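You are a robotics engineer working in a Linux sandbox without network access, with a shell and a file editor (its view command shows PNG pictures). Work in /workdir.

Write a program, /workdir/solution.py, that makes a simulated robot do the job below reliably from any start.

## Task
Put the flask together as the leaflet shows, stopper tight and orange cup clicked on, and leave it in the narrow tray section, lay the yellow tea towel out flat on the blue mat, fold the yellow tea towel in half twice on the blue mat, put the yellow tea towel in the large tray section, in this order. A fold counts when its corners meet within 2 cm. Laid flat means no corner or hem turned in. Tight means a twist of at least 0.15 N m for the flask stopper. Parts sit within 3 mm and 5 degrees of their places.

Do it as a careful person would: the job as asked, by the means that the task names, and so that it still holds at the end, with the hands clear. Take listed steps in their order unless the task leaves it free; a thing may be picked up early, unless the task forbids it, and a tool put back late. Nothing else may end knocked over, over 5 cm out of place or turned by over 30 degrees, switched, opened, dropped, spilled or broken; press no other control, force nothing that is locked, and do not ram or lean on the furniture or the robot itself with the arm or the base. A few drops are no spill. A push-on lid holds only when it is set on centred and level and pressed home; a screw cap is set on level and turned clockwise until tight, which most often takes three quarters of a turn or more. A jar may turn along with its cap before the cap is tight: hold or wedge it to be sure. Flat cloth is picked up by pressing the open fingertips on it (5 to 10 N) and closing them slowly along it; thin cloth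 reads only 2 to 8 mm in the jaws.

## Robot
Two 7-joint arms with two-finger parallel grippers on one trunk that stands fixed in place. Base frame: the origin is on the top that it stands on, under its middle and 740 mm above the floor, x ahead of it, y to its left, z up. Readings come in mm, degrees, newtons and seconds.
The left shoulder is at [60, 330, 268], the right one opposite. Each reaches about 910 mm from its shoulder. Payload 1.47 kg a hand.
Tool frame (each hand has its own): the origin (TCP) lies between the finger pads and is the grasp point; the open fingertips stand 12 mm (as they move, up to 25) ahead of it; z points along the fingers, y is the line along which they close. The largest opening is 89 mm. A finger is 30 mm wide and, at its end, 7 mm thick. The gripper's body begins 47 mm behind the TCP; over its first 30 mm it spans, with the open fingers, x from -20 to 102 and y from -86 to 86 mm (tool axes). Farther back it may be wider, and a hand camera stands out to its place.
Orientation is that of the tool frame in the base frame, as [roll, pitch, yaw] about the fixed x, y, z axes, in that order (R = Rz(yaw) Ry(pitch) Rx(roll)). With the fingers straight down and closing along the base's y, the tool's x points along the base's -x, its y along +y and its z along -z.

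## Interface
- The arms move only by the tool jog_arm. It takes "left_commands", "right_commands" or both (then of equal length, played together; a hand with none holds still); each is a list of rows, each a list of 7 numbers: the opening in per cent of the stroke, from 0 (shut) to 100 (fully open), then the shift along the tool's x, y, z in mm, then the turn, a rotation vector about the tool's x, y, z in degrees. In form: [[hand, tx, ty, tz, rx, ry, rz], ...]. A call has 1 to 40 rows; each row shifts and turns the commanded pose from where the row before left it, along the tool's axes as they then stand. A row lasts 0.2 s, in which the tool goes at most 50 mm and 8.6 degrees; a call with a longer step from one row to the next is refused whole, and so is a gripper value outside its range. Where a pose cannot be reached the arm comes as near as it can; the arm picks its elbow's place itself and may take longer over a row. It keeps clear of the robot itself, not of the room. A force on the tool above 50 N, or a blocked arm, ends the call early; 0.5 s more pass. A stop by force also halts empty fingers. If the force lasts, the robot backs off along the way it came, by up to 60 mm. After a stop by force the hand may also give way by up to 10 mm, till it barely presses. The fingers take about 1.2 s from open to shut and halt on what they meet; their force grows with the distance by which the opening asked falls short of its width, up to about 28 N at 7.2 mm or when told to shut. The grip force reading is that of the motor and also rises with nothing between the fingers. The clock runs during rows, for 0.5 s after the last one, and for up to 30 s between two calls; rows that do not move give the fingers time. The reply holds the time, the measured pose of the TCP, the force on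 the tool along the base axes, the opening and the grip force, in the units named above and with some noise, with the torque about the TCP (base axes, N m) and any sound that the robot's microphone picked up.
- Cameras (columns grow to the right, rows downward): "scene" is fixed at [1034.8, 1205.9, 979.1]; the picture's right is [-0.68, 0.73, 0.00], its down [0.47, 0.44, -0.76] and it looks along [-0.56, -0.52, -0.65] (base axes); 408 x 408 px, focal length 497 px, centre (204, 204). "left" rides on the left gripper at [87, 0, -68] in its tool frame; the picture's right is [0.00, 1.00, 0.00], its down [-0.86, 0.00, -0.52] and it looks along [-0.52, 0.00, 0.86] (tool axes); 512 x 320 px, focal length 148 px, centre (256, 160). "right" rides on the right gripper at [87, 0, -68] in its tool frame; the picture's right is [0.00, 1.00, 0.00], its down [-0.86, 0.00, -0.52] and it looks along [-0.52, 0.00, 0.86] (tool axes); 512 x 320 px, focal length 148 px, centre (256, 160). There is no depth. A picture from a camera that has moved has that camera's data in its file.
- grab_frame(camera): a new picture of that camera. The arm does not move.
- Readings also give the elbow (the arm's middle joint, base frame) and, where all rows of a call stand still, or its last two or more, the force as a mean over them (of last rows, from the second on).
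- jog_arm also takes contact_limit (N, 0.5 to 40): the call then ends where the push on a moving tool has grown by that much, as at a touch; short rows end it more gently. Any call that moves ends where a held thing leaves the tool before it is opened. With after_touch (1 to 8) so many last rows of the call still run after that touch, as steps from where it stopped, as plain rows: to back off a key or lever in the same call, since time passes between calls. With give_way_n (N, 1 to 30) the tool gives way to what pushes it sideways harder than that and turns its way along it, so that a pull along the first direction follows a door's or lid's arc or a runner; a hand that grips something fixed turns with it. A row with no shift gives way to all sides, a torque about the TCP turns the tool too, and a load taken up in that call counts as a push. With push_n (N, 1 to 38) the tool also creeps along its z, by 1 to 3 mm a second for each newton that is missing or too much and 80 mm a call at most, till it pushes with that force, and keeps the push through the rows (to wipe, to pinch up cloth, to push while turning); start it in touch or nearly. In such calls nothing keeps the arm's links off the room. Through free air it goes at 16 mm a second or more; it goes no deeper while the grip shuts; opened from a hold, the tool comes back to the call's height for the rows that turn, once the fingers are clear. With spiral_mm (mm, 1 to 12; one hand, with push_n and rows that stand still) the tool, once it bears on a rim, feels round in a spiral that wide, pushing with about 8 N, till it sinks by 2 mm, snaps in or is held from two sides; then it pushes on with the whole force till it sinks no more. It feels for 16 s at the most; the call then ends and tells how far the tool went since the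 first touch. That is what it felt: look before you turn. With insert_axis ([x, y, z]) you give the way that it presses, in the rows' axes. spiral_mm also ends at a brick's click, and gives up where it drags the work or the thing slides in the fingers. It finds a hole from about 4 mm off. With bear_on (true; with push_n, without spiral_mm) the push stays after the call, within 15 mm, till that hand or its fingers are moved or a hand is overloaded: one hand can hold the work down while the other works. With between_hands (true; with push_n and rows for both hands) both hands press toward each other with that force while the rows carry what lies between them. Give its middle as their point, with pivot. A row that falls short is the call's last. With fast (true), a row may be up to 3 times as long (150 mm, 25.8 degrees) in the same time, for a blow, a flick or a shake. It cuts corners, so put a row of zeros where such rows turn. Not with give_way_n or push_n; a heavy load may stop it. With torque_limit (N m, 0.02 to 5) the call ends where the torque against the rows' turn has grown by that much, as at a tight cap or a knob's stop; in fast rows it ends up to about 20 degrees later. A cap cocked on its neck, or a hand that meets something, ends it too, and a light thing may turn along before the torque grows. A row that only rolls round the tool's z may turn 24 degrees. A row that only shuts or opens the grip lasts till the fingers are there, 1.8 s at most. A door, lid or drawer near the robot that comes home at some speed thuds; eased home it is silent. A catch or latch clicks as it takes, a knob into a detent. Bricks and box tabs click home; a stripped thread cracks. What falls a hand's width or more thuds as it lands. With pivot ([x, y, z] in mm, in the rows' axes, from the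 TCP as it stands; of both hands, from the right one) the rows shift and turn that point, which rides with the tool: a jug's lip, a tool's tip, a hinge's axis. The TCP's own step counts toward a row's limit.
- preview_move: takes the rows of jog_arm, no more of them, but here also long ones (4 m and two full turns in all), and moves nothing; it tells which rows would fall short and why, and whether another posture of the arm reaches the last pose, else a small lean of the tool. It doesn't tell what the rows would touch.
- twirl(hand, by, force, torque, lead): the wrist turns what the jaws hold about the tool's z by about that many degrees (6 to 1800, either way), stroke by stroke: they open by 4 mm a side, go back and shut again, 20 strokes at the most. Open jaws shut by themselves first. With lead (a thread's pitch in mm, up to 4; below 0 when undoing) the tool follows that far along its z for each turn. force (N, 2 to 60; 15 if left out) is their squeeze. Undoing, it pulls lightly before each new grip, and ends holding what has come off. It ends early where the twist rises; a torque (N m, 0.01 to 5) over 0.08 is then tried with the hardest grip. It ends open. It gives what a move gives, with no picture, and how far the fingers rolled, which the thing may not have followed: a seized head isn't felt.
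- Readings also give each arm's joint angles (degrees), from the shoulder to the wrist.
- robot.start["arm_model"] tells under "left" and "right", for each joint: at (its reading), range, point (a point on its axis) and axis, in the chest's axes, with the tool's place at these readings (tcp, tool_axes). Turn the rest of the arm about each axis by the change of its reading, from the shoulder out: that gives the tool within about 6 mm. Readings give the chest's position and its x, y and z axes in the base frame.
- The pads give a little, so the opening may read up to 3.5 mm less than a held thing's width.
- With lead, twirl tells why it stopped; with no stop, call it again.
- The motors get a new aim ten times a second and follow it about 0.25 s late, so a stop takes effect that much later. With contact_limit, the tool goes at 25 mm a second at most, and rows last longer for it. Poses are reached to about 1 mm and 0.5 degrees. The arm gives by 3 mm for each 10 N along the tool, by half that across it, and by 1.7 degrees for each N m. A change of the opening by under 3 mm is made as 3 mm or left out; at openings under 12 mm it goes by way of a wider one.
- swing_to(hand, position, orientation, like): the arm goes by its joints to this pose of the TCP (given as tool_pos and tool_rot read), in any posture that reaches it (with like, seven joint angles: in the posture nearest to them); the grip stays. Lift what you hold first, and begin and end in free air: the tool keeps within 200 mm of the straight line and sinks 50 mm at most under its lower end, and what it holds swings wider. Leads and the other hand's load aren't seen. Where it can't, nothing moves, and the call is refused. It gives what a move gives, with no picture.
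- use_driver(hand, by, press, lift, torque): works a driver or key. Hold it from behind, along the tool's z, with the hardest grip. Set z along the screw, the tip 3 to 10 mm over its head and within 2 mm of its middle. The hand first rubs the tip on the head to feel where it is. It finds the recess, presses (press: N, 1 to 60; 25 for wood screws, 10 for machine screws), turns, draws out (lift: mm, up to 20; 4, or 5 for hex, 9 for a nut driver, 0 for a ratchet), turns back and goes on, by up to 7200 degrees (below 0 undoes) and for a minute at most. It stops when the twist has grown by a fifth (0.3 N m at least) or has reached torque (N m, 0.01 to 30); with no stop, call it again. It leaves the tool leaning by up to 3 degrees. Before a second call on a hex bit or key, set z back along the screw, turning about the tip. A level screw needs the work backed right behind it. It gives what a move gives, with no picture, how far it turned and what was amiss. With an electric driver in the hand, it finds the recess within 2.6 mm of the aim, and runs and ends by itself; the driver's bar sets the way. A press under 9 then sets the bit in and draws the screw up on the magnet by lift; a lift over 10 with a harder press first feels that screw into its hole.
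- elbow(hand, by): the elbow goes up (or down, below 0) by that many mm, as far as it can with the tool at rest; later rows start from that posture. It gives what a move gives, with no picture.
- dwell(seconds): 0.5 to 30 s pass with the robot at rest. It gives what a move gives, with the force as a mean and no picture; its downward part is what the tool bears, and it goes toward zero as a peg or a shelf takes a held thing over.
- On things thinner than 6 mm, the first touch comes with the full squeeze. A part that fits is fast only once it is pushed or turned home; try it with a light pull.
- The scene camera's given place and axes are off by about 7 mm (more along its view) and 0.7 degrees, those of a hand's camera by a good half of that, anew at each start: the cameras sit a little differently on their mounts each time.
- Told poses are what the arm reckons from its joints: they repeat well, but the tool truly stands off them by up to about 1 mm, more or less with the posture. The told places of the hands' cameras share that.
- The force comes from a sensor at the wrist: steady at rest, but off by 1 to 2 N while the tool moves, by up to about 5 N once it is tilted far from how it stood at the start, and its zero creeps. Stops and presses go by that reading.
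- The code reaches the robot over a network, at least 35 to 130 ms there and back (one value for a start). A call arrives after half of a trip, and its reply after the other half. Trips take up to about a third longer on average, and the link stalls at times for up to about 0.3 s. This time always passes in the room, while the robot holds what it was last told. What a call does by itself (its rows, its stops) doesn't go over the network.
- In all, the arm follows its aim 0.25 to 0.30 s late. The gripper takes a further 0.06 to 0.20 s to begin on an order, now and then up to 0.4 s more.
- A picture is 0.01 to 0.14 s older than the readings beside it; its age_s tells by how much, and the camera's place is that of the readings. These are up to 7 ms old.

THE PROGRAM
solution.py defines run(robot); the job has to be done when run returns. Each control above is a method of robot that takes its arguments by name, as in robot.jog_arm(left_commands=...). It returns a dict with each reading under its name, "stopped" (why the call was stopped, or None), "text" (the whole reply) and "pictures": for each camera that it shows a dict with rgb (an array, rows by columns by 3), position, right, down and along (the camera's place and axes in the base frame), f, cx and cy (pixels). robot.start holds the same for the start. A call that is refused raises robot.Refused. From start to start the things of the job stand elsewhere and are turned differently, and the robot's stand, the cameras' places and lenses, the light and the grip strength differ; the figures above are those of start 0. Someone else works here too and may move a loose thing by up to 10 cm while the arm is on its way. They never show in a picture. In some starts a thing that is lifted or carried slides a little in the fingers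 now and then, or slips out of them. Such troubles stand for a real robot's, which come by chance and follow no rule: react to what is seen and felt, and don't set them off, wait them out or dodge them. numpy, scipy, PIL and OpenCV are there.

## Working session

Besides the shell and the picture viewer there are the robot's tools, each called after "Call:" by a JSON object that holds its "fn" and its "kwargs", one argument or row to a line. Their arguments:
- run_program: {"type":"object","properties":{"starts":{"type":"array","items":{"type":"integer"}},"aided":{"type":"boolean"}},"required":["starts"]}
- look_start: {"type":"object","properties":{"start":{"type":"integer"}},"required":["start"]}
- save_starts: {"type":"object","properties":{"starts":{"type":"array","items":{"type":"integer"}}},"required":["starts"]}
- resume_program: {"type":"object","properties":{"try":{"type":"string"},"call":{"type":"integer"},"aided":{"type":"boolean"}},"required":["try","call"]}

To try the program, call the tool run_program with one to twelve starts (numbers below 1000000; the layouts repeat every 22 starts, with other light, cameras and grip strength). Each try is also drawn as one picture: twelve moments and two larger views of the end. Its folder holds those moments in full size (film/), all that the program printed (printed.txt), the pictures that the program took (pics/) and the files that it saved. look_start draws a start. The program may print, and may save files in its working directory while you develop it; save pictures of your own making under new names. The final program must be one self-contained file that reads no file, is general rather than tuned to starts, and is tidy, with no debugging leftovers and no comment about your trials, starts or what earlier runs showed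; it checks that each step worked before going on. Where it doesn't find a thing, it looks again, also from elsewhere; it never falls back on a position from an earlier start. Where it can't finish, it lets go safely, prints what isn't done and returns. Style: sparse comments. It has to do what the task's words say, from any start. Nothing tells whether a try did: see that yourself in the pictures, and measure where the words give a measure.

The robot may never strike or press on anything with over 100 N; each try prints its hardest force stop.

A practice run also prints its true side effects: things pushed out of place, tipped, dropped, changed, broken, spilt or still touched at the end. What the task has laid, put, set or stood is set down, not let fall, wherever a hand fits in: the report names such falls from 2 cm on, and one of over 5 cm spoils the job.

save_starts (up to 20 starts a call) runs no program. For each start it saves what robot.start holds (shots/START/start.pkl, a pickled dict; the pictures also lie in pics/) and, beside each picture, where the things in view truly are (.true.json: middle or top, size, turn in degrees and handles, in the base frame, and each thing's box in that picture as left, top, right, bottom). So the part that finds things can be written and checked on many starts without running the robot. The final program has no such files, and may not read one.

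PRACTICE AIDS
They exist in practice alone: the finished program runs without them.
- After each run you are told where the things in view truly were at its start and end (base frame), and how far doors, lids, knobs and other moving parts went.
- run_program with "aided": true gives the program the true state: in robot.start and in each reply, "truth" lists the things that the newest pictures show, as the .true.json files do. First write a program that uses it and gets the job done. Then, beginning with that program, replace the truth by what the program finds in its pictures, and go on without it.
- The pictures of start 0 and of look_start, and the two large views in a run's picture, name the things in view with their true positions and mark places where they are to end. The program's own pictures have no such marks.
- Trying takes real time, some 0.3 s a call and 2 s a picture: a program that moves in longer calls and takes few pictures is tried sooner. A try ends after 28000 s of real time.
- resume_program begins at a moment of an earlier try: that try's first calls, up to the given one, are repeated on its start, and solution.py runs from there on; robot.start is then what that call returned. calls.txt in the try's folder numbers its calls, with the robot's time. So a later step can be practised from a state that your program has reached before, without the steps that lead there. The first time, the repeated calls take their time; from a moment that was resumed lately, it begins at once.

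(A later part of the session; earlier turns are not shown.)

```bash
cd /workdir && cat src/c_view.py src/d_things.py src/e_cloth.py src/f_bench.py
```

```text
# ---------------------------------------------------------------- pictures

class Lens:
    """What has been learnt about one hand camera: its mounting error and its colour cast."""

    def __init__(self):
        self.mount = np.zeros(6)
        self.gain = np.ones(3)


class View:
    """A picture with its pinhole camera."""

    def __init__(self, picture, lens):
        self.lens = lens
        self.rgb = np.asarray(picture['rgb'], np.float32)
        self.told_origin = np.array(picture['position'], float)
        self.told_axes = np.array([picture['right'], picture['down'], picture['along']], float)
        self.f = float(picture['f'])
        self.centre = np.array([picture['cx'], picture['cy']], float) - 0.5

    def pose(self):
        return self.told_origin + self.lens.mount[:3] @ self.told_axes, turn(self.lens.mount[3:]) @ self.told_axes

    def project(self, points):
        origin, axes = self.pose()
        local = (np.asarray(points, float) - origin) @ axes.T
        return self.centre + self.f * local[..., :2] / np.maximum(local[..., 2:], 1e-3)

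    def on_plane(self, pixels, z):
        origin, axes = self.pose()
        flat = (np.asarray(pixels, float) - self.centre) / self.f
        ray = np.concatenate([flat, np.ones_like(flat[..., :1])], -1) @ axes
        return origin + ray * (z - origin[2]) / ray[..., 2:]

    def sample(self, points):
        """Balanced colours at a 2-d array of points, and which points are seen past the gripper."""
        pixels = self.project(points).astype(np.float32)
        colours = cv2.remap(self.rgb, pixels[..., 0], pixels[..., 1], cv2.INTER_LINEAR,
                            borderMode=cv2.BORDER_REPLICATE)
        across, below = np.moveaxis(np.abs(pixels - (self.centre[0], 0)), -1, 0)
        slope = (below - self.centre[1]) / self.f
        gripper = (slope > 0.11) & (across / self.f < 0.42 + 1.15 * slope)
        seen = (across < self.centre[0] - 1) & (pixels[..., 1] > 1) & (slope < 0.72) & ~gripper
        return (colours + 6) * self.lens.gain, seen


class Grid:
    """A level raster of points in the base frame."""

    def __init__(self, low, high, cell):
        self.low, self.cell = np.array(low[:2], float), cell
        self.xy = np.stack(np.meshgrid(*[np.arange(a, b, cell) for a, b in zip(self.low, high)], indexing='ij'), -1)

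    def points(self, z):
        return np.dstack([self.xy, np.full(self.xy.shape[:2], float(z))])

    def place(self, index):
        return self.low + self.cell * np.asarray(index, float)

    def within(self, xy, radius):
        return np.linalg.norm(self.xy - np.asarray(xy)[:2], axis=-1) < radius

    def outline(self, mask):
        """The boundary of the largest patch of a mask, in mm."""
        contours = cv2.findContours(mask.astype(np.uint8), cv2.RETR_EXTERNAL, cv2.CHAIN_APPROX_NONE)[0]
        if not contours:
            return np.zeros((0, 2))
        return self.place(max(contours, key=cv2.contourArea)[:, 0, ::-1])


TABLE = Grid((60, -60), (540, 980), 2.0)


def chroma(colours):
    """Red over blue and red over green, as logarithms."""
    logs = np.log(colours)
    return logs[..., 0] - logs[..., 2], logs[..., 0] - logs[..., 1]


def disc(radius):
    return cv2.getStructuringElement(cv2.MORPH_ELLIPSE, (2 * radius + 1, 2 * radius + 1))


def morph(mask, operation, radius):
    return cv2.morphologyEx(mask.astype(np.uint8), operation, disc(radius)) > 0


class Box:
    """A rectangle on the table; its first side runs nearest to the x axis."""

    def __init__(self, centre, size, yaw):
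        self.centre, self.size, self.yaw = np.array(centre, float), np.array(size, float), float(yaw)
        self.axes = np.array([direction(yaw), direction(yaw + 90)])

    @classmethod
    def around(cls, points):
        centre, size, yaw = cv2.minAreaRect(np.asarray(points, np.float32))
        quarters = round(yaw / 90)
        return cls(centre, size[::-1] if quarters % 2 else size, yaw - 90 * quarters)

    def local(self, xy):
        return (np.asarray(xy)[..., :2] - self.centre) @ self.axes.T

    def world(self, local):
        return self.centre + np.asarray(local, float) @ self.axes

    def outside(self, xy):
        return np.max(np.abs(self.local(xy)) - self.size / 2, axis=-1)

    def corner(self, signs):
        return self.world(self.size / 2 * signs)


def balance(views):
    """Set the camera's gains so that the commonest near-grey, the table top, comes out grey."""
    tints = []
    for view in views:
        colours, seen = view.sample(TABLE.points(0))
        tints.append(np.dstack(chroma(cv2.blur(colours, (5, 5))))[seen])
    counts, warm, red = np.histogram2d(*np.concatenate(tints).T, bins=60, range=[(-0.3, 0.3)] * 2)
    i, j = np.unravel_index(np.argmax(ndimage.gaussian_filter(counts, 1.5)), counts.shape)
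    gain = np.array([0, red[j] + 0.005, warm[i] + 0.005])
    views[0].lens.gain *= np.exp(gain - gain.mean())


def vote(views, test, z=0, grid=TABLE):
    """For each cell, the share of the views seeing it whose colour there passes a test."""
    passed, seen_by = 0, 0
    for view in views:
        colours, seen = view.sample(grid.points(z))
        passed = passed + (seen & test(*chroma(cv2.blur(colours, (3, 3)))))
        seen_by = seen_by + seen
    return passed / np.maximum(seen_by, 1)


def is_blue(warm, red):
    return (warm < -0.15) & (warm < red - 0.08)


def is_yellow(warm, red):
    return (warm > 0.55) & (red < 0.42 * warm) & (red > 0)


def rough_mat(views):
    mask = morph((vote(views, is_blue) > 0.4) | (vote(views, is_yellow) > 0.3), cv2.MORPH_CLOSE, 5)
    outline = TABLE.outline(morph(mask & (TABLE.xy[..., 0] < 490), cv2.MORPH_OPEN, 20))
    if len(outline) < 400:
        raise Trouble('the mat is not in sight')
    return Box.around(outline)


def mat_edges(view, mat, reach):
    """Pixels where blue meets grey along the mat's sides, each with its axis and side."""
    found = []
    steps = np.linspace(-reach, reach, 41)
    for axis, side in ((0, 1), (0, -1), (1, 1), (1, -1)):
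        along = np.arange(-mat.size[1 - axis] / 2 + 15, mat.size[1 - axis] / 2 - 15, 2.0)
        local = np.zeros((len(along), len(steps), 2))
        local[..., axis] = side * (mat.size[axis] / 2 + steps)
        local[..., 1 - axis] = along[:, None]
        points = np.dstack([mat.world(local), np.ones(local.shape[:2])])
        colours, seen = view.sample(points)
        colours = ndimage.uniform_filter1d(colours, 7, axis=0)
        warm, red = chroma(colours)
        for row in range(3, len(along) - 3, 5):
            inner, outer = np.median(warm[row, :8]), np.median(warm[row, -8:])
            if not seen[row].all() or inner > -0.25 or abs(outer) > 0.1 or np.abs(red[row, -8:]).max() > 0.1:
                continue
            if warm[row].max() > 0.15 or np.ptp(np.log(colours[row, -8:, 1])) > 0.2:
                continue
            level = colours[row, :, 2] - colours[row, :, 0]
            step = np.argmin(np.convolve(level, [1] * 4 + [-1] * 4, 'valid')[4:-4]) + 8
            high, low = level[step - 8:step - 4].mean(), level[step + 4:step + 8].mean()
            if high - low > 6:
                place = step - 4.5 + np.sum((level[step - 4:step + 4] - low) / (high - low))
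                point = points[row, 0] + (points[row, 1] - points[row, 0]) * place
                found.append([*view.project(point), axis, side])
    return np.array(found).reshape(-1, 4)


def calibrate(views, mat, learn_mat):
    """Fit the camera's mounting, and the mat if asked, so that the mat's sides agree in all views."""
    lens = views[0].lens
    for reach in (30, 14, 10):
        edges = [mat_edges(view, mat, reach) for view in views]
        known = np.r_[mat.centre, mat.size, mat.yaw]

        def misfit(guess):
            lens.mount = guess[:6]
            box = Box(guess[6:8], guess[8:10], guess[10])
            errors = [guess[:3] / 8, guess[3:6] / 0.8, (guess[6:] - known) * (0.02 if learn_mat else 50)]
            for view, found in zip(views, edges):
                points = view.on_plane(found[:, :2], 1)
                axis = found[:, 2].astype(int)
                gap = box.local(points)[np.arange(len(axis)), axis] * found[:, 3] - box.size[axis] / 2
                errors.append(gap * 300 / np.linalg.norm(points - view.told_origin, axis=1))
            return np.concatenate(errors)

        fit = optimize.least_squares(misfit, np.r_[lens.mount, known], loss='soft_l1', f_scale=0.7, diff_step=None)
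        lens.mount = fit.x[:6]
        mat = Box(fit.x[6:8], fit.x[8:10], fit.x[10])
        log('calib', reach, [len(e) for e in edges], lens.mount.round(2), fit.x[6:].round(1), np.median(np.abs(fit.fun)).round(2))
    return mat


# ---------------------------------------------------------------- flask parts and tray

class Part(NamedTuple):
    """An upright round part, in mm."""
    name: str
    tinted: Callable
    width: float
    height: float
    rims: tuple         # radii of the circles that its top shows
    depth: float        # how far down the fingertips take it
    set_on: float       # its top above the flask's foot when it is let go
    home: float         # its top above the flask's foot when it is in place


def is_grey(warm, red):
    return (np.abs(warm) < 0.35) & (np.abs(red) < 0.2)


def is_green(warm, red):
    return (red < -0.2) & (warm > red)


def is_orange(warm, red):
    return (red > 0.15) & (red > 0.45 * warm)


BODY = Part('flask body', is_green, 58, 136, (12.5, 15.5), 56, 136, 136)
STRAINER = Part('strainer', is_grey, 22, 42, (9.0, 11.3), 18, 156, 146)
STOPPER = Part('stopper', is_grey, 39, 31, (18.5,), 22, 156, 149)
WHITE_CUP = Part('white cup', is_grey, 47, 40, (22.0,), 26, 157, 157)
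ORANGE_CUP = Part('orange cup', is_orange, 58, 52, (27.5,), 32, 169, 164)
FLASK = ORANGE_CUP._replace(name='flask', height=164, depth=56)
PARTS = BODY, ORANGE_CUP, WHITE_CUP, STOPPER, STRAINER


def roundness(view, grid, z, radius, width):
    """How well the edges seen at height z run along a circle about each cell (-1 to 1), and where it is seen."""
    colours, seen = view.sample(grid.points(z))
    logs = cv2.GaussianBlur(np.log(colours), (0, 0), 0.7 * width / grid.cell)
    dx, dy = np.gradient(logs, grid.cell, axis=(0, 1))
    weight = seen / ((dx * dx + dy * dy).sum(2) + (0.06 / width) ** 2)
    steps = np.arange(-int((radius + 3 * width) / grid.cell), int((radius + 3 * width) / grid.cell) + 1) * grid.cell
    x, y = np.meshgrid(steps, steps, indexing='ij')
    ring = np.exp(-0.5 * ((np.hypot(x, y) - radius) / width) ** 2)
    ring /= ring.sum()
    angle = 2 * np.arctan2(y, x)
    score = (cv2.filter2D((dx * dx - dy * dy).sum(2) * weight, -1, ring * np.cos(angle))
             + cv2.filter2D(2 * (dx * dy).sum(2) * weight, -1, ring * np.sin(angle)))
    return score, cv2.filter2D(seen.astype(float), -1, ring)


def peak(grid, score):
    i, j = np.unravel_index(np.argmax(score), score.shape)
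    near = score[max(i - 1, 0):i + 2, max(j - 1, 0):j + 2]
    shift = np.zeros(2)
    if near.shape == (3, 3):
        for axis, (a, b, c) in enumerate((near[:, 1], near[1, :])):
            shift[axis] = 0.5 * (a - c) / min(a - 2 * b + c, -1e-9)
    return grid.place((i, j) + shift), float(score[i, j])


def part_map(views, part, grid):
    rim = np.mean(part.rims)
    scores, seen = zip(*[roundness(view, grid, part.height, rim, 1.6) for view in views])
    score = sum(scores) / np.maximum(sum(seen), 1.5)
    tint = vote(views, part.tinted, 0.3 * part.height if part is BODY else part.height, grid)
    tint = ndimage.uniform_filter(tint, int(1.3 * rim / grid.cell))
    return score * np.clip(tint / 0.5, 0.2, 1)


def find_parts(views, parts, taken=()):
    """Where each part most likely stands; `taken` lists (place, radius) where none can be."""
    places, taken = {}, list(taken)
    for part in parts:
        score = part_map(views, part, TABLE)
        for xy, radius in taken:
            score[TABLE.within(xy, radius + part.width / 2 - 4)] = 0
        xy, best = peak(TABLE, score)
        log('part', part.name, xy.round(1), round(best, 2))
        if best > 0.3:
            places[part] = xy
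            taken.append((xy, part.width / 2))
    return places


def find_top(view, part, near, z):
    """The middle of a part's top circle close to a guess, or None."""
    grid = Grid(near - 60, near + 60, 0.6)
    score = np.mean([roundness(view, grid, z, rim, 0.8)[0] for rim in part.rims], axis=0)
    xy, best = peak(grid, np.where(grid.within(near, 12), score, 0))
    log('top', part.name, xy.round(1), round(best, 2))
    return xy if best > 0.3 and dist(xy, near) < 11 else None


TRAY_SIZE, TRAY_HEIGHT, TRAY_FLOOR = np.array([345.0, 220.0]), 28, 6
NARROW_AT, DIVIDER_AT, LARGE_AT = -127, -85, 42


def is_brown(warm, red):
    return (warm > 0.2) & (red > 0.1) & (red > 0.42 * warm)


def find_tray(views):
    """The tray, turned so that its first axis runs from the narrow section to the large one."""
    brown = np.minimum(vote(views, is_brown, 0), vote(views, is_brown, TRAY_HEIGHT))
    outline = TABLE.outline(morph(morph(brown > 0.7, cv2.MORPH_CLOSE, 3), cv2.MORPH_OPEN, 25))
    if len(outline) < 300:
        raise Trouble('the tray is not in sight')
    rough = Box.around(outline)

    def misfit(pose):
        return Box(pose[:2], pose[3:], pose[2]).outside(outline)

    first = np.r_[rough.centre, rough.yaw + (0 if rough.size[0] > rough.size[1] else 90), TRAY_SIZE]
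    pose = optimize.least_squares(misfit, first, loss='cauchy').x
    if np.abs(pose[3:] - TRAY_SIZE).max() > 25:
        raise Trouble('the tray is partly hidden')
    trays = [Box(pose[:2], TRAY_SIZE, pose[2] + flip) for flip in (0, 180)]
    log('tray', pose.round(1), [divider_contrast(views, tray) for tray in trays])
    return max(trays, key=lambda tray: divider_contrast(views, tray))


def divider_contrast(views, tray):
    local = Grid((DIVIDER_AT - 20, -80), (DIVIDER_AT + 20, 80), 2.0)
    points = np.dstack([tray.world(local.xy), local.points(TRAY_HEIGHT)[..., 2]])
    spreads = [np.ptp(np.log(colours).mean((1, 2))) for colours, seen in (view.sample(points) for view in views)
               if seen.all()]
    return float(np.mean(spreads)) if spreads else 0.0


# ---------------------------------------------------------------- the towel in pictures

def is_cream(warm, red):
    return (warm > 0.1) & (red < 0.42 * warm + 0.03) & (red > -0.05)


def towel_mask(view, mat, z=3, grid=TABLE):
    colours, seen = view.sample(grid.points(z))
    warm, red = chroma(colours)
    yellow = morph(is_yellow(warm, red) & seen & (grid.xy[..., 1] < 925), cv2.MORPH_OPEN, 1)
    pale = is_cream(warm, red) | ((mat.outside(grid.xy) < -6) & (warm > 0) & (red > -0.05))
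    near = morph(yellow, cv2.MORPH_DILATE, round(16 / grid.cell))
    mask = morph(morph(yellow, cv2.MORPH_CLOSE, round(9 / grid.cell)) | (pale & near & seen), cv2.MORPH_OPEN, 1)
    labels, count = ndimage.label(mask)
    if not count:
        return mask
    sizes = ndimage.sum(yellow, labels, range(1, count + 1))
    return ndimage.binary_fill_holes(labels == 1 + np.argmax(sizes))


class Shape:
    """The towel's silhouette on the table."""

    def __init__(self, view, mat, z=3):
        self.mask = towel_mask(view, mat, z)
        self.cells = TABLE.xy[self.mask]
        self.outline = TABLE.outline(self.mask)
        if len(self.cells) < 500:
            raise Trouble('the towel is not in sight')
        self.centre = self.cells.mean(0)
        self.area = len(self.cells) * TABLE.cell ** 2
        self.box = Box.around(self.outline)

    def inward(self, xy, radius=55):
        """The heading from a point of the outline into the cloth."""
        return heading(self.cells[np.linalg.norm(self.cells - xy, axis=1) < radius].mean(0) - xy)

    def corners(self, radius=36, sharpest=0.37):
        """Points of the outline with little cloth about them."""
        kernel = disc(round(radius / TABLE.cell)).astype(np.float32)
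        cover = cv2.filter2D(self.mask.astype(np.float32), -1, kernel / kernel.sum(), borderType=cv2.BORDER_CONSTANT)
        cover = cover[tuple(np.round((self.outline - TABLE.low) / TABLE.cell).astype(int).T)]
        found = []
        for i in np.argsort(cover):
            if cover[i] < sharpest and all(dist(self.outline[i], xy) > 45 for xy in found):
                found.append(self.outline[i])
        return found

    def farthest(self, xy):
        return self.outline[np.argmax(np.linalg.norm(self.outline - xy, axis=1))]

    def extreme(self, toward):
        return self.outline[np.argmax(self.outline @ np.asarray(toward, float))]

    def corner(self, signs):
        """The cloth's corner that belongs to a corner of its box."""
        return self.extreme(np.asarray(signs) @ self.box.axes)

    def gap(self, signs):
        """How much cloth is missing at a corner of the box."""
        return float((self.box.corner(signs) - self.corner(signs)) @ unit(np.asarray(signs) @ self.box.axes))


# ---------------------------------------------------------------- the work place

PARK = at((330, -120), 300), down(50)
LEFT_VIEWS = [((330, 600, 260), 90), ((350, 620, 260), 0), ((330, 600, 240), -90), ((345, 380, 360), 0)]
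RIGHT_VIEWS = [((350, 130, 240), 90), ((350, 130, 300), 0), ((380, 100, 200), -70)]


class Bench:
    """The arms with their cameras, and where the mat and the tray are."""

    def __init__(self, robot):
        self.arms = Arms(robot)
        self.lens = {LEFT: Lens(), RIGHT: Lens(), "scene": Lens()}
        self.mat = self.tray = None

    def look(self, hand):
        return View(self.arms.picture(hand), self.lens[hand])

    def tour(self, hand, poses, shift=(0, 0, 0)):
        views = []
        for pos, yaw in poses:
            self.arms.rise(hand, 240 if self.arms.pos(hand)[0] > 200 else 330)
            self.arms.swing(hand, np.add(pos, shift), down(yaw))
            views.append(self.look(hand))
        return views

    def park(self):
        self.arms.rise(RIGHT, 170)
        self.arms.swing(RIGHT, *PARK)

    def survey(self):
        """Look the table over with both hands and true up their cameras; gives the left hand's views."""
        views = self.tour(LEFT, LEFT_VIEWS[:2])
        others = self.tour(RIGHT, RIGHT_VIEWS)
        self.park()
        views += self.tour(LEFT, LEFT_VIEWS[2:])
        close = self.tour(LEFT, [((400, 400, 180), 130)])
        balance(views)
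        balance(others)
        self.mat = calibrate(views + close, rough_mat(views), learn_mat=True)
        calibrate(others, self.mat, learn_mat=False)
        self.tray = find_tray(views)
        return views

    def find_tray(self):
        """Look again at the tray, which may have been moved."""
        for attempt in range(3):
            try:
                self.tray = find_tray(self.tour(LEFT, LEFT_VIEWS[:2], shift=(-20 * attempt, 60, 30 * attempt)))
                return
            except Trouble:
                continue
        raise Trouble('the tray is not in sight')
```

```bash
cd /workdir && cat src/g_flask.py src/x1.py; cat g.sh show.py
```

```text
# ---------------------------------------------------------------- the flask

HOLD_HEADING, HOLD_HEIGHT = 100.0, 65.0
WORK_YAW = HOLD_HEADING - 180
CLEAR = 235         # TCP height at which an empty hand passes over the flask


class FlaskWork:
    """The left hand builds the flask on a free spot while the right hand holds its body."""

    def __init__(self, bench, views):
        self.bench, self.arms = bench, bench.arms
        self.places = find_parts(views, PARTS)
        self.loose = list(PARTS)
        self.spot = self.neck = None
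        self.foot = 0.0
        self.in_hand = np.zeros(3)
        self.towel = TABLE.xy[towel_mask(views[-1], bench.mat)]

    def free_spot(self):
        things = np.vstack([self.towel[::7], *self.places.values()])
        low = self.bench.mat.corner((0, -1))[1]

        def room(xy):
            hand = xy - np.outer(np.arange(0, 200, 20), direction(HOLD_HEADING))
            return min(np.linalg.norm(things[:, None] - hand, axis=2).min(), 120) - 0.2 * dist(xy, (435, low + 140))

        return max((np.array([x, y]) for x in (420, 435, 470) for y in np.arange(low + 90, 300, 15)), key=room)

    def inspect(self, part, near, top):
        """Two pictures half a turn apart give a top's middle in line with the tool; None if it is not there."""
        arms, found = self.arms, []
        outward = arms.outward(LEFT, near)
        now = wrap(heading(arms.rot(LEFT)[:, 0]) - arms.outward(LEFT, arms.pos(LEFT)))
        if arms.width(LEFT) < 60:
            arms.set_grip({LEFT: 89})
        for side in (90, -90) if now > 0 else (-90, 90):
            arms.travel(LEFT, at(near, top + 90), down(outward + side), over=CLEAR)
            found.append(find_top(self.bench.look(LEFT), part, near, top))
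            if found[-1] is None:
                return None
        tr(part)
        return np.mean(found, axis=0) if dist(*found) < 12 else None

    def locate(self, part):
        for attempt in range(4):
            if part in self.places:
                xy = self.inspect(part, self.places[part], part.height)
                if xy is not None:
                    self.places[part] = xy
                    return xy
            views = self.bench.tour(LEFT, LEFT_VIEWS, shift=(25 * attempt, -30 * attempt, 0))
            self.places = find_parts(views, self.loose, [] if self.neck is None else [(self.neck, 45)])
            for other in self.loose: tr(other)
        raise Trouble(f'the {part.name} was not found')

    def grasp_yaw(self, part, xy, opening):
        """The turn of the hand that leaves its fingers most room."""
        def room(yaw):
            tips = np.array([xy + direction(yaw + 90) * side * (opening / 2 + out) + direction(yaw) * along
                             for side in (-1, 1) for out in (0, 12) for along in (-15, 0, 15)])
            gaps = [np.linalg.norm(tips - place, axis=1).min() - other.width / 2
                    for other, place in self.places.items() if other is not part]
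            return min(14, self.bench.tray.outside(tips).min(), *gaps) - 0.02 * abs(yaw)
        return 0 if part is BODY else max(range(-70, 101, 10), key=room)

    def holds(self, part):
        return abs(self.arms.width(LEFT) - part.width + 1) < 4

    def grasp(self, part, top, yaw, opening):
        arms = self.arms
        arms.swing(LEFT, at(top, top[2] + 40), down(yaw))
        arms.set_grip({LEFT: opening})
        if not arms.feel(LEFT, top[2] - part.depth + fingers(part.width), 4):
            arms.set_grip({LEFT: 0})
            if self.holds(part):
                self.in_hand = arms.rot(LEFT).T @ (top - arms.pos(LEFT)) * (1, 0, 1)
                return True
            arms.set_grip({LEFT: opening})
        log('grasp failed', part.name)
        arms.rise(LEFT, top[2] + 90)
        return False

    def pick(self, part):
        for _ in range(4):
            xy = self.locate(part)
            opening = min(part.width + 24, 89)
            if self.grasp(part, at(xy, part.height), self.grasp_yaw(part, xy, opening), opening):
                return
        raise Trouble(f'the {part.name} could not be gripped')

    def carry(self, part, top, yaw):
        """Bring the held part's top to a place, over the other things; tell whether it is still held."""
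        arms, rot = self.arms, down(yaw)
        goal = top - rot @ self.in_hand
        over = max(goal[2], 85 + part.height + self.in_hand[2])
        arms.rise(LEFT, over)
        if self.holds(part):
            arms.swing(LEFT, at(goal, over), rot)
        if self.holds(part) and over > goal[2]:
            arms.go(LEFT, goal, step=25, hold=1)
        if not self.holds(part): log('slipped', part.name, arms.pos(LEFT))
        return self.holds(part)

    def top_held(self):
        return self.arms.pos(LEFT)[2] - self.in_hand[2]

    def let_go(self, part):
        self.arms.set_grip({LEFT: min(part.width + 20, 89)})
        self.arms.shift([LEFT], UP * (45 - self.in_hand[2]), step=25)

    def stand(self, part, xy, floor, yaw):
        """Carry the held part to a place and stand it there."""
        if not self.carry(part, at(xy, floor + part.height + 40), yaw):
            return False
        self.arms.feel(LEFT, floor + part.height + self.in_hand[2] - 6, 4)
        log('stand', part.name, self.top_held() - part.height - floor)
        held = self.holds(part)
        self.let_go(part)
        return held

    def hold_pose(self, back, z):
        along = at(direction(HOLD_HEADING), 0)
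        return at(self.spot, z) - along * back, frame(along, UP)

    def set_up(self):
        """Stand the body on a free spot and take it in the right hand."""
        arms = self.arms
        self.spot = self.free_spot()
        self.foot = 1.0 if self.bench.mat.outside(self.spot) < 25 else 0.0
        for _ in range(4):
            self.pick(BODY)
            if self.stand(BODY, self.spot, self.foot, WORK_YAW):
                self.places[BODY] = self.spot
                if dist(self.locate(BODY), self.spot) < 20:
                    break
        else:
            raise Trouble('the flask body could not be stood on a free spot')
        self.spot = self.places.pop(BODY)
        self.loose.remove(BODY)
        arms.swing(RIGHT, *self.hold_pose(200, 210))
        arms.go(RIGHT, *self.hold_pose(75, HOLD_HEIGHT), step=30)
        arms.go(RIGHT, *self.hold_pose(6, HOLD_HEIGHT), step=5, contact_limit=5)
        arms.set_grip({RIGHT: 0})
        if abs(arms.width(RIGHT) - BODY.width) > 5:
            raise Trouble('the right hand missed the flask')
        self.neck = self.inspect(BODY, self.spot, self.foot + BODY.height)
        if self.neck is None:
            raise Trouble('the neck of the flask was not found')

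    def set_on(self, part, stack):
        """Fetch a part and lower it onto the flask, whose top is at `stack`."""
        arms = self.arms
        for _ in range(4):
            self.pick(part)
            if self.carry(part, at(self.neck, self.foot + stack + part.height + 14), WORK_YAW):
                break
        else:
            raise Trouble(f'the {part.name} keeps slipping away')
        goal = self.foot + part.set_on
        arms.feel(LEFT, goal + self.in_hand[2] - (0 if part is STRAINER else 4), 8, step=3)
        log('set on', part.name, self.top_held() - goal)
        for _ in range(2):
            if self.top_held() > goal + 5:
                arms.push(LEFT, 9, spiral_mm=4)
                log('set on spiral', part.name, self.top_held() - goal)

    def press(self, part, force):
        """Press on the flask's top with the shut fingertips; tell whether the part is home."""
        arms = self.arms
        arms.go(LEFT, at(self.neck, self.foot + part.set_on + 45), down(WORK_YAW))
        arms.set_grip({LEFT: 0})
        arms.feel(LEFT, self.foot + part.home + 18, 2)
        if force:
            arms.push(LEFT, force)
        top = arms.tips(LEFT)[2] - self.foot
        log('press', part.name, top, top - part.home)
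        arms.shift([LEFT], UP * 35)
        return abs(top - part.home) < 2.5

    def screw(self):
        """Turn the held stopper until it is tight."""
        arms = self.arms
        arms.push(LEFT, 8)
        for _ in range(3):
            arms.call('twirl', {LEFT: None}, hand=LEFT, by=1000, force=28, torque=0.3, lead=3)
            log('twirl', arms.state['stopped'])
            if 'torque asked for' in arms.state['text']:
                return
        raise Trouble('the stopper does not come tight')

    def fit(self, part, stack):
        self.set_on(part, stack)
        if part is STOPPER:
            self.screw()
        if part is ORANGE_CUP:
            self.arms.push(LEFT, 14)
        self.let_go(part)
        if not self.press(part, 26 if part is ORANGE_CUP else 0):
            raise Trouble(f'the {part.name} does not sit in its place')
        self.loose.remove(part)
        self.places.pop(part, None)

    def stow(self):
        arms, bench = self.arms, self.bench
        bench.find_tray()
        arms.set_grip({LEFT: 82})
        arms.rise(LEFT, CLEAR + 30)
        arms.swing(LEFT, at(self.neck, CLEAR + 30), down(WORK_YAW))
        if not self.grasp(FLASK, at(self.neck, self.foot + FLASK.height), WORK_YAW, 82):
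            raise Trouble('the flask could not be gripped')
        arms.set_grip({RIGHT: 89})
        arms.move({RIGHT: [self.hold_pose(75, HOLD_HEIGHT), self.hold_pose(200, 210)]}, step=30)
        arms.swing(RIGHT, *PARK)
        place = bench.tray.world((NARROW_AT, 0))
        if not self.stand(FLASK, place, TRAY_FLOOR, 0) or self.inspect(FLASK, place, TRAY_FLOOR + FLASK.height) is None:
            raise Trouble('the flask does not stand in the narrow section')
        for part in PARTS: tr(part)

    def run(self):
        self.set_up()
        stack = BODY.height
        for part in STRAINER, STOPPER, WHITE_CUP, ORANGE_CUP:
            self.fit(part, stack)
            stack = part.home
        self.stow()

def run(robot):
    bench = Bench(robot); arms = bench.arms
    restore(bench, '011_start2')
    v = claim()
    work = TowelWork(bench)
    plain = work.release
    def release(hands, away=(0, 0), opening=40):
        def low(z):
            arms.move({h: [(arms.aim[h][0] + UP * (z - arms.tips(h)[2]), None)] for h in hands}, 10, hold=1)
        if v == 1:
            arms.set_grip(dict.fromkeys(hands, 40))
            low(5)
            arms.shift(hands, (-55, 0, 0), step=8)
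        if v == 2:
            low(5)
            arms.jog({h: arms.still(h, 3) for h in hands}, push_n=2)
            rows = {}
            for h in hands:
                x, y, _ = arms.rot(h).T @ np.array([-22, 0, 0]) / 4
                rows[h] = [[g, x, y, 0, 0, 0, 0] for g in (14, 26, 38, 50)]
                arms.grip[h] = 50
            arms.jog(rows, push_n=2)
        plain(hands, (0, 0) if v else away, 44 if v else opening)
    shape = work.overview()
    work.take_corners(shape, {h: shape.corner((-1, side)) for h, side in SIDE.items()})
    work.release = release
    work.lay(-1)
    work.release = plain
    box = work.overview().box
    work.take({h: (box.world((0, side * (box.size[1] / 2 - 22))), -side * box.axes[1], 90 + box.yaw) for h, side in SIDE.items()})
    span = work.span()
    work.lead([(box.centre[0], 160)], span, box.centre[1], step=25, hold=2)
    bench.look('scene'); tw()
    work.lead([(work.far + 73, 160)], span + 4, step=25, hold=10)
    bench.look('scene'); tw()
    work.lead([(work.far + x, z) for x, z in [(73, 90), (-17, 55), (-119, 20), (-162, 8)]], span + 4, step=20)
    work.release(BOTH, (-15, 0), opening=30)
    work.overview()
#!/bin/bash
# usage: g.sh pattern-from pattern-to runs...
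f=$1; t=$2; shift 2
for r in "$@"; do for d in runs/${r}*; do echo "== $d"; sed -n "/$f/,/$t/p" $d/trace.txt | grep -E '^(pinch|length|span|flaps|box|VARIANT|LAY|FLAT|STAGE|left behind|free end|abreast|note)|TOWEL|PIC' | sed 's/array//g; s/np.float64//g; s/[][(),]//g; s/\. / /g; s/  */ /g; s/ call.*//; s/.left./L/g; s/.right./R/g; s/\(\.[0-9][0-9]\)[0-9]*/\1/g' | cut -c1-150 | awk '/PIC/{printf "P%s", $2; next} {print}'; done; done
import sys
from dev import *
from mont import montage
# usage: show.py W COLS run:k[:x0,y0,x1,y1] ...
ims=[]
for a in sys.argv[3:]:
    p=a.split(':'); 
    for k in p[1].split(','):
        d=load(p[0],int(k)); im=d['picture']['rgb'][...,::-1]
        if len(p)>2: x0,y0,x1,y1=map(int,p[2].split(',')); im=im[y0:y1,x0:x1]
        elif d['camera']=='scene': im=im[110:300,20:300]
        else: im=im[:200,110:410]
        ims.append(np.ascontiguousarray(im))
montage(ims,'viz/m.png',int(sys.argv[1]),int(sys.argv[2]))
```

View /workdir/start0/pics/000_scene.png

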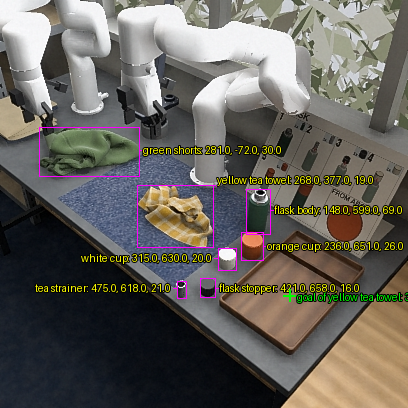

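```bash
cd /workdir && ls runs/ | tail -20; ls runs/035_start18 runs/035_start18/film; ./g.sh 'STAGE spread' XXX 035_start18; cat runs/035_start18/printed.txt | head -30
```

```text
028_start2
029_start2
030_start2
031_start2
032_start2
033_start2
034_start2
035_start12
035_start13
035_start14
035_start15
035_start16
035_start17
035_start18
035_start19
035_start20
035_start21
036_start2
037_start2
038_start2
runs/035_start18:
calls.txt
data
film
film.png
pics
printed.txt
solution.py
trace.txt

runs/035_start18/film:
00_0s.png
01_23s.png
02_50s.png
03_80s.png
04_105s.png
05_132s.png
06_231s.png
07_292s.png
08_362s.png
09_477s.png
10_592s.png
11_632s.png
== runs/035_start18
STAGE spread
P27 TOWEL 334 321 2 238 284 2 261 337 66 383 510 2 0.27 66.0 d 103 75 58 195 269 212
box 293 378 206 258 3 0.31 31 52 60 8
pinch L 363 488 24 0.7 'c3@30'
P28 TOWEL 356 289 2 199 326 2 517 549 -33 523 513 0 0.3 57.0 d 161 306 388 279 374 36
box 374 430 161 408 -42 0.32 16 56 51 33
length 284.78 c2@149 c1@47
pinch L 241 313 30 2.7 'c1@43'
P29 TOWEL 324 394 3 241 548 2 319 236 2 423 169 2 0.41 40.0 d 175 158 322 246 420 124
box 305 350 175 462 38 0.44 45 99 32 14
length 468.73 c1@34 c3@15
pinch L 227 548 23 2.7 'c1@14' R 422 184 22 2.4 'c3@15'
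span 397.65 466.04 True 2.7 2.4
P30 TOWEL 350 482 2 226 588 1 411 270 2 210 119 15 0.55 36.0 d 163 221 368 389 469 251
box 299 367 242 516 1 0.62 2 4 99 133
flaps 422 258 438 281 'c2@16'
pinch L 193 599 22 2.7 'c1@34' R 394 262 21 11.2 'c2@18'
LAY 1
span 376.88 416.47 False 2.7 10.9
P31 TOWEL 294 556 12 480 528 3 503 122 -21 246 125 2 0.86 13.0 d 188 482 407 434 466 257
box 391 331 279 447 -4 0.90 8 16 8 21
pinch L 306 539 23 2.0 'c0@20' R 263 143 22 2.4 'c3@24'
LAY -1
span 383.65 406.71 True 2.0 2.4
P32 TOWEL 164 549 12 452 545 2 447 114 2 171 121 2 0.97 17.0 d 288 519 431 428 509 276
box 303 332 302 444 0 1.02 4 1 8 7
FLAT
STAGE fold1
pinch L 303 532 24 2.7 'c0@140' R 303 133 23 2.4 'c3@132'
P33 TOWEL 439 554 2 443 550 2 442 120 2 412 120 4 0.51 19.0 d 6 434 430 435 431 30
box 370 334 159 449 0 0.54 2 2 13 11
STAGE fold2
P34 TOWEL 439 554 2 443 550 2 442 120 2 412 120 4 0.51 19.0 d 6 434 430 435 431 30
box 370 340 157 449 0 0.52 2 3 9 28
pinch L 306 162 23 2.7 'c3@113' R 427 167 22 5.1 'c3@49'
P35left behindR0.0
 TOWEL 439 554 2 443 550 2 440 181 42 415 182 51 0.45 63.0 d 6 373 369 373 369 25
abreast 306 67 200 2.7 429 67 201 5.1
P36P37free end 328 316 460 306.
 TOWEL 463 308 2 468 299 2 443 67 206 418 68 214 0.3 225.0 d 10 242 233 244 236 25
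abreast 332 182 110 2.7 455 183 110 5.1
P38P39free end 328 314 464 304.
 TOWEL 463 308 2 468 299 2 468 182 116 444 183 124 0.29 135.0 d 10 126 117 126 118 24
abreast 335 265 17 2.7 458 264 16 5.1
abreast 335 323 21 35.7 458 323 21 36.0
P40 TOWEL 464 308 2 470 299 2 467 304 26 447 284 7 0.27 40.0 d 11 5 6 29 27 28
box 396 205 154 228 -1 0.26 10 8 7 9
STAGE stow
P41P42P43P44P45 TOWEL 464 308 2 470 299 2 467 304 26 447 284 7 0.27 40.0 d 11 5 6 29 27 28
box 396 202 155 229 -1 0.26 11 8 10 9
pinch L 399 256 26 3.7 'c3@55'
P46left behindL0.0
 TOWEL 451 287 18 451 278 16 467 266 44 454 255 44 0.24 55.0 d 9 26 20 32 23 17
P47 TOWEL 317 669 9 315 667 14 328 656 41 317 650 38 0.24 50.0 d 3 17 17 19 17 13
P48 TOWEL 297 779 50 294 777 54 310 763 83 298 758 83 0.22 91.0 d 4 21 21 21 19 13
P49 TOWEL 272 930 10 267 930 14 282 919 42 271 913 43 0.22 61.0 d 5 15 19 17 17 13
P50 TOWEL 275 929 7 273 931 8 279 919 30 270 924 32 0.24 48.0 d 3 11 13 7 8 10
box 228 826 172 238 8 0.28 5 10 11 20
```

```bash
cd /workdir && ./g.sh 'STAGE fold1' 'STAGE stow' 035_start1[3-9] | grep -v '^abreast' | cut -c1-130; ./g.sh VARIANT XXX 036_start2
```

```text
== runs/035_start13
STAGE fold1
pinch L 307 531 23 2.3 'c3@145' R 303 131 23 2.3 'c1@130'
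P32 TOWEL 440 122 12 435 133 2 421 556 16 434 552 4 0.5 19.0 d 12 434 423 430 419 14
box 370 339 159 453 0 0.53 1 5 13 19
STAGE fold2
P33 TOWEL 440 122 12 435 133 2 421 556 16 434 552 4 0.5 19.0 d 12 434 423 430 419 14
box 370 344 159 452 0 0.52 2 2 12 38
pinch L 306 163 26 11.9 'c1@132' R 426 168 23 4.0 'c1@36'
P34left behindR0.0
 TOWEL 437 180 61 423 182 42 422 556 16 435 551 5 0.45 64.0 d 14 376 374 371 369 14
P35P36free end 326 300 454 304.
 TOWEL 438 67 223 425 66 203 452 299 16 465 296 6 0.29 224.0 d 13 232 235 231 233 13
P37P38free end 328 300 456 300.
 TOWEL 462 173 133 448 172 113 452 299 16 465 296 6 0.26 135.0 d 14 126 127 123 125 13
P39 TOWEL 467 306 4 457 285 27 443 299 6 465 301 2 0.25 28.0 d 23 25 20 5 18 22
box 402 195 154 221 5 0.25 8 6 7 9
STAGE stow
== runs/035_start14
STAGE fold1
pinch L 296 549 26 2.4 'c3@140' R 309 144 22 2.4 'c0@141'
P38 TOWEL 414 116 13 438 119 11 441 555 2 436 550 3 0.51 18.0 d 24 440 436 435 431 7
box 370 335 156 450 0 0.54 3 1 11 10
STAGE fold2
P39 TOWEL 414 116 13 438 119 11 441 555 2 436 550 3 0.51 18.0 d 24 440 436 435 431 7
box 370 340 156 448 0 0.52 3 4 10 30
pinch L 305 163 26 11.2 'c0@119' R 426 165 23 11.2 'c1@47'
P40left behindR0.0
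 TOWEL 413 178 47 431 172 65 441 555 2 436 550 3 0.45 69.0 d 19 378 383 373 378 7
P41P42free end 330 324 462 308.
 TOWEL 289 33 123 431 62 226 469 308 2 456 301 3 0.34 229.0 d 145 329 249 316 240 15
P43P44free end 334 330 464 308.
 TOWEL 316 160 44 462 183 136 469 308 2 456 301 3 0.28 140.0 d 148 213 125 199 118 15
P45 TOWEL 349 197 22 470 314 10 470 308 2 457 301 2 0.28 43.0 d 168 164 6 150 18 15
box 392 204 167 239 -8 0.28 10 8 20 15
STAGE stow
== runs/035_start15
STAGE fold1
pinch L 301 538 25 2.2 'c0@144' R 312 133 23 2.2 'c2@139'
P49 TOWEL 438 552 12 443 546 12 436 118 2 415 118 11 0.49 19.0 d 8 434 428 435 429 21
box 368 333 152 454 0 0.52 7 1 14 4
STAGE fold2
P50 TOWEL 438 552 12 443 546 12 436 118 2 415 118 11 0.49 19.0 d 8 434 428 435 429 21
box 368 338 152 452 0 0.50 7 4 11 44
pinch L 303 166 26 3.7 'c3@121' R 425 161 23 3.7 'c3@44'
P51left behindR0.0
 TOWEL 438 552 12 443 546 12 426 176 39 417 175 52 0.43 64.0 d 8 376 370 378 372 9
P52P53free end 308 310 428 294.
 TOWEL 430 295 6 441 289 2 423 67 200 414 67 213 0.28 225.0 d 13 228 223 229 224 9
P54P55free end 304 308 438 288.
 TOWEL 430 295 6 441 289 2 430 173 110 420 173 123 0.26 135.0 d 13 122 117 122 118 10
P56 TOWEL 429 296 2 442 290 2 447 310 14 423 290 12 0.27 26.0 d 14 23 21 8 19 31
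box 367 202 160 237 -2 0.28 8 17 15 7
STAGE stow
== runs/035_start16
STAGE fold1
pinch L 311 534 25 2.8 'c2@139' R 311 128 23 2.8 'c1@138'
P40 TOWEL 424 115 2 397 127 2 420 557 15 436 548 8 0.47 21.0 d 30 442 431 433 423 18
box 366 335 150 458 0 0.50 6 5 17 12
STAGE fold2
P41 TOWEL 424 115 2 397 127 2 420 557 15 436 548 8 0.47 21.0 d 30 442 431 433 423 18
box 367 338 148 453 0 0.48 5 2 14 34
pinch L 300 160 26 3.7 'c1@102' R 421 161 24 3.1 'c1@41'
P42left behindR0.0
 TOWEL 423 176 40 411 164 19 423 557 16 437 547 8 0.42 62.0 d 17 381 393 371 384 17
P43P44free end 308 334 426 320.
 TOWEL 423 66 201 435 54 178 428 316 16 438 305 9 0.3 223.0 d 17 250 262 239 251 15
P45P46free end 308 332 426 318.
 TOWEL 429 198 111 446 187 89 428 316 16 438 305 8 0.27 132.0 d 20 118 130 107 118 15
P47 TOWEL 429 320 22 454 287 2 439 315 4 445 309 3 0.27 26.0 d 41 11 32 19 24 8
box 368 215 164 231 -4 0.27 5 10 12 22
STAGE stow
== runs/035_start17
STAGE fold1
pinch L 311 537 24 2.4 'c0@141' R 303 133 22 2.4 'c3@145'
P33 TOWEL 424 545 2 428 558 9 442 120 2 438 112 2 0.51 16.0 d 14 425 438 433 446 9
box 370 335 159 454 0 0.53 4 3 13 18
STAGE fold2
P34 TOWEL 424 545 2 428 558 9 442 120 2 438 112 2 0.51 16.0 d 14 425 438 433 446 9
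box 371 339 159 453 0 0.52 5 3 9 37
pinch L 305 163 26 4.0 'c3@142' R 426 158 23 3.5 'c2@41'
P35left behindR0.0
 TOWEL 424 545 2 428 558 9 438 170 67 436 173 38 0.45 67.0 d 14 375 388 372 385 4
P36P37free end 304 318 454 298.
 TOWEL 459 300 2 432 312 4 434 65 227 434 65 200 0.3 227.0 d 30 236 247 236 247 0
P38P39free end 304 318 458 294.
 TOWEL 459 300 2 432 312 4 450 178 137 450 178 110 0.29 137.0 d 30 122 135 122 135 0
P40 TOWEL 459 300 2 432 313 4 455 297 8 456 288 19 0.27 23.0 d 30 5 28 12 35 9
box 374 200 161 228 -2 0.27 11 4 7 11
STAGE stow
== runs/035_start18
STAGE fold1
pinch L 303 532 24 2.7 'c0@140' R 303 133 23 2.4 'c3@132'
P33 TOWEL 439 554 2 443 550 2 442 120 2 412 120 4 0.51 19.0 d 6 434 430 435 431 30
box 370 334 159 449 0 0.54 2 2 13 11
STAGE fold2
P34 TOWEL 439 554 2 443 550 2 442 120 2 412 120 4 0.51 19.0 d 6 434 430 435 431 30
box 370 340 157 449 0 0.52 2 3 9 28
pinch L 306 162 23 2.7 'c3@113' R 427 167 22 5.1 'c3@49'
P35left behindR0.0
 TOWEL 439 554 2 443 550 2 440 181 42 415 182 51 0.45 63.0 d 6 373 369 373 369 25
P36P37free end 328 316 460 306.
 TOWEL 463 308 2 468 299 2 443 67 206 418 68 214 0.3 225.0 d 10 242 233 244 236 25
P38P39free end 328 314 464 304.
 TOWEL 463 308 2 468 299 2 468 182 116 444 183 124 0.29 135.0 d 10 126 117 126 118 24
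P40 TOWEL 464 308 2 470 299 2 467 304 26 447 284 7 0.27 40.0 d 11 5 6 29 27 28
box 396 205 154 228 -1 0.26 10 8 7 9
STAGE stow
== runs/035_start19
STAGE fold1
pinch L 309 492 24 2.2 'c2@137' R 309 86 23 2.2 'c1@141'
P39 TOWEL 439 73 8 426 66 16 396 495 2 428 503 2 0.48 21.0 d 15 424 430 430 437 33
box 370 286 157 455 0 0.52 4 3 12 23
STAGE fold2
P40 TOWEL 439 73 8 426 66 16 396 495 2 428 503 2 0.48 21.0 d 15 424 430 430 437 33
box 368 294 156 456 0 0.5 3 3 10 48
pinch L 304 113 25 11.1 'c1@130' R 425 117 25 10.4 'c0@45'
P41left behindR0.0
 TOWEL 441 126 55 427 133 50 396 495 2 428 503 2 0.43 63.0 d 16 372 363 377 370 33
P42P43free end 314 278 434 262.
 TOWEL 442 13 216 428 20 209 405 257 2 438 263 2 0.28 222.0 d 16 247 238 250 243 34
P44P45free end 312 276 434 262.
 TOWEL 451 137 127 437 144 120 405 257 2 438 264 2 0.26 133.0 d 16 129 117 128 120 34
P46 TOWEL 453 259 7 445 254 7 405 256 2 438 266 3 0.26 23.0 d 9 48 40 17 14 34
box 372 159 155 221 -3 0.26 10 4 3 7
STAGE stow
== runs/036_start2
VARIANT 0 04:31:23
P1 TOWEL 457 113 14 167 134 11 230 544 2 471 517 3 0.9 25.0 d 291 487 415 404 489 243
box 322 341 300 447 -4 0.94 4 27 1 31
pinch L 233 539 23 2.4 'c2@5' R 181 151 24 2.0 'c1@21'
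span 377.38 404.46 True 2.4 2.0
P2 TOWEL 454 130 4 160 121 14 157 549 2 434 564 7 0.99 17.0 d 294 514 428 434 521 277
box 296 341 305 447 2 1.03 3 15 6 8
pinch L 291 542 24 2.4 'c2@134' R 302 140 23 2.4 'c1@142'
P3 TOWEL 297 125 26 278 127 30 293 559 35 304 558 26 0.11 174.0 d 19 434 432 433 432 11
P4 TOWEL 552 120 25 532 120 28 545 554 33 554 553 25 0.09 173.0 d 20 434 434 433 434 9
P5 TOWEL 444 120 7 438 118 2 438 555 8 442 553 10 0.5 15.0 d 6 435 437 433 435 4
box 369 336 158 452 0 0.54 1 3 10 8
```

```bash
cd /workdir && for s in 13 16 18; do grep -B1 -E '^STAGE' runs/035_start$s/trace.txt | grep -oE '^  \[[0-9|.]*\]|^STAGE.*' | tr '\n' ' '; tail -5 runs/035_start$s/trace.txt | grep -oE '^  \[[0-9|.]*\]' | tail -1; grep -A3 'STAGE spread' runs/035_start$s/trace.txt | cut -c1-30; done; nproc; grep -hE "out of reach|would meet" runs/035_*/trace.txt | sed -E 's/.*\] (jog_arm|elbow|swing_to)/\1/' | cut -c1-330 | awk 'NR%4==0' | head -12
```

```text
STAGE spread STAGE fold1 STAGE fold2 STAGE stow   [301|601.7|1453]
STAGE spread
  [154|328.7|685] swing_to  L 
  PIC 27 left call 155
   TOWEL [[330, 377, 2], [289,
STAGE spread STAGE fold1 STAGE fold2 STAGE stow   [465|975.4|2242]
STAGE spread
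  [156|360.3|703] swing_to  L 
  PIC 27 left call 157
   TOWEL [[315, 305, 3], [224,
STAGE spread STAGE fold1 STAGE fold2 STAGE stow   [313|632.3|1458]
STAGE spread
  [154|332.9|648] swing_to  L 
  PIC 27 left call 155
   TOWEL [[334, 321, 2], [238,
2
elbow {'by': 150} L p[146.8,485.5,325.1] r[180,0,90] F[-0.5,-0.4,-0.2] M-0.04 w2.3 g28 q[-50,-62,-5,144,-5,96,37] ['left hand out of reach, approached as far as the arm can: row 1']
elbow {'by': 150} L p[145.9,486.4,324.3] r[-180,0,90] F[-0.7,0.3,-0.1] M-0.03 w2.3 g27 q[-38,-63,-11,144,-10,98,45] ['left hand out of reach, approached as far as the arm can: row 1']
elbow {'by': 150} L p[145.9,534.5,325.7] r[-180,0,90] F[0.5,-1.0,0.1] M0.0 w12.0 g16 q[-60,-51,-4,141,-3,91,27] ['left hand out of reach, approached as far as the arm can: row 1']
jog_arm  R p[172.7,130.8,165.3] r[-180,0,90] F[-1.1,-0.9,0.7] M-0.02 w40.4 g0 q[68,5,9,122,-1,53,-13] ['right hand out of reach, approached as far as the arm can: row 1 (row 1: the arm would meet the other arm; short by 4.0 mm and 0.0 degrees)']
elbow {'by': 150} L p[146.9,533.9,324.8] r[-180,0,90] F[0.1,0.0,0.4] M0.01 w2.5 g28 q[-46,-53,-12,141,-10,92,37] ['left hand out of reach, approached as far as the arm can: row 1']
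jog_arm  R p[174.2,168.6,135.2] r[180,0,90] F[0.0,0.0,0.1] M-0.01 w39.6 g0 q[74,14,4,116,-1,50,-12] ['right hand out of reach, approached as far as the arm can: row 1 (row 1: the arm would meet the other arm; short by 34.0 mm and 0.0 degrees)']
jog_arm  R p[176.3,168.9,139.7] r[-180,0,90] F[0.0,-0.1,-0.2] M0.0 w39.6 g0 q[69,14,8,115,-2,51,-11] ['right hand out of reach, approached as far as the arm can: row 1 (row 1: the arm would meet the other arm; short by 30.0 mm and 0.0 degrees)']
jog_arm  R p[174.6,172.3,137.5] r[-180,0,90] F[0.5,-0.2,0.1] M0.0 w39.6 g0 q[69,15,8,114,-2,52,-11] ['right hand out of reach, approached as far as the arm can: row 1 (row 1: the arm would meet the other arm; short by 32.0 mm and 0.0 degrees)']
elbow {'by': 150} L p[146.0,530.9,325.5] r[180,0,90] F[-0.1,-0.4,0.3] M-0.05 w2.3 g28 q[-45,-54,-12,141,-10,92,37] ['left hand out of reach, approached as far as the arm can: row 1']
elbow {'by': 150} L p[146.0,536.0,325.0] r[-180,0,90] F[0.2,-0.3,0.3] M-0.02 w2.8 g28 q[-47,-52,-12,140,-10,92,36] ['left hand out of reach, approached as far as the arm can: row 1']
elbow {'by': 150} L p[145.6,536.7,324.3] r[180,0,90] F[-0.1,0.3,0.4] M-0.03 w3.2 g10 q[-46,-53,-13,141,-10,92,36] ['left hand out of reach, approached as far as the arm can: row 1']
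```

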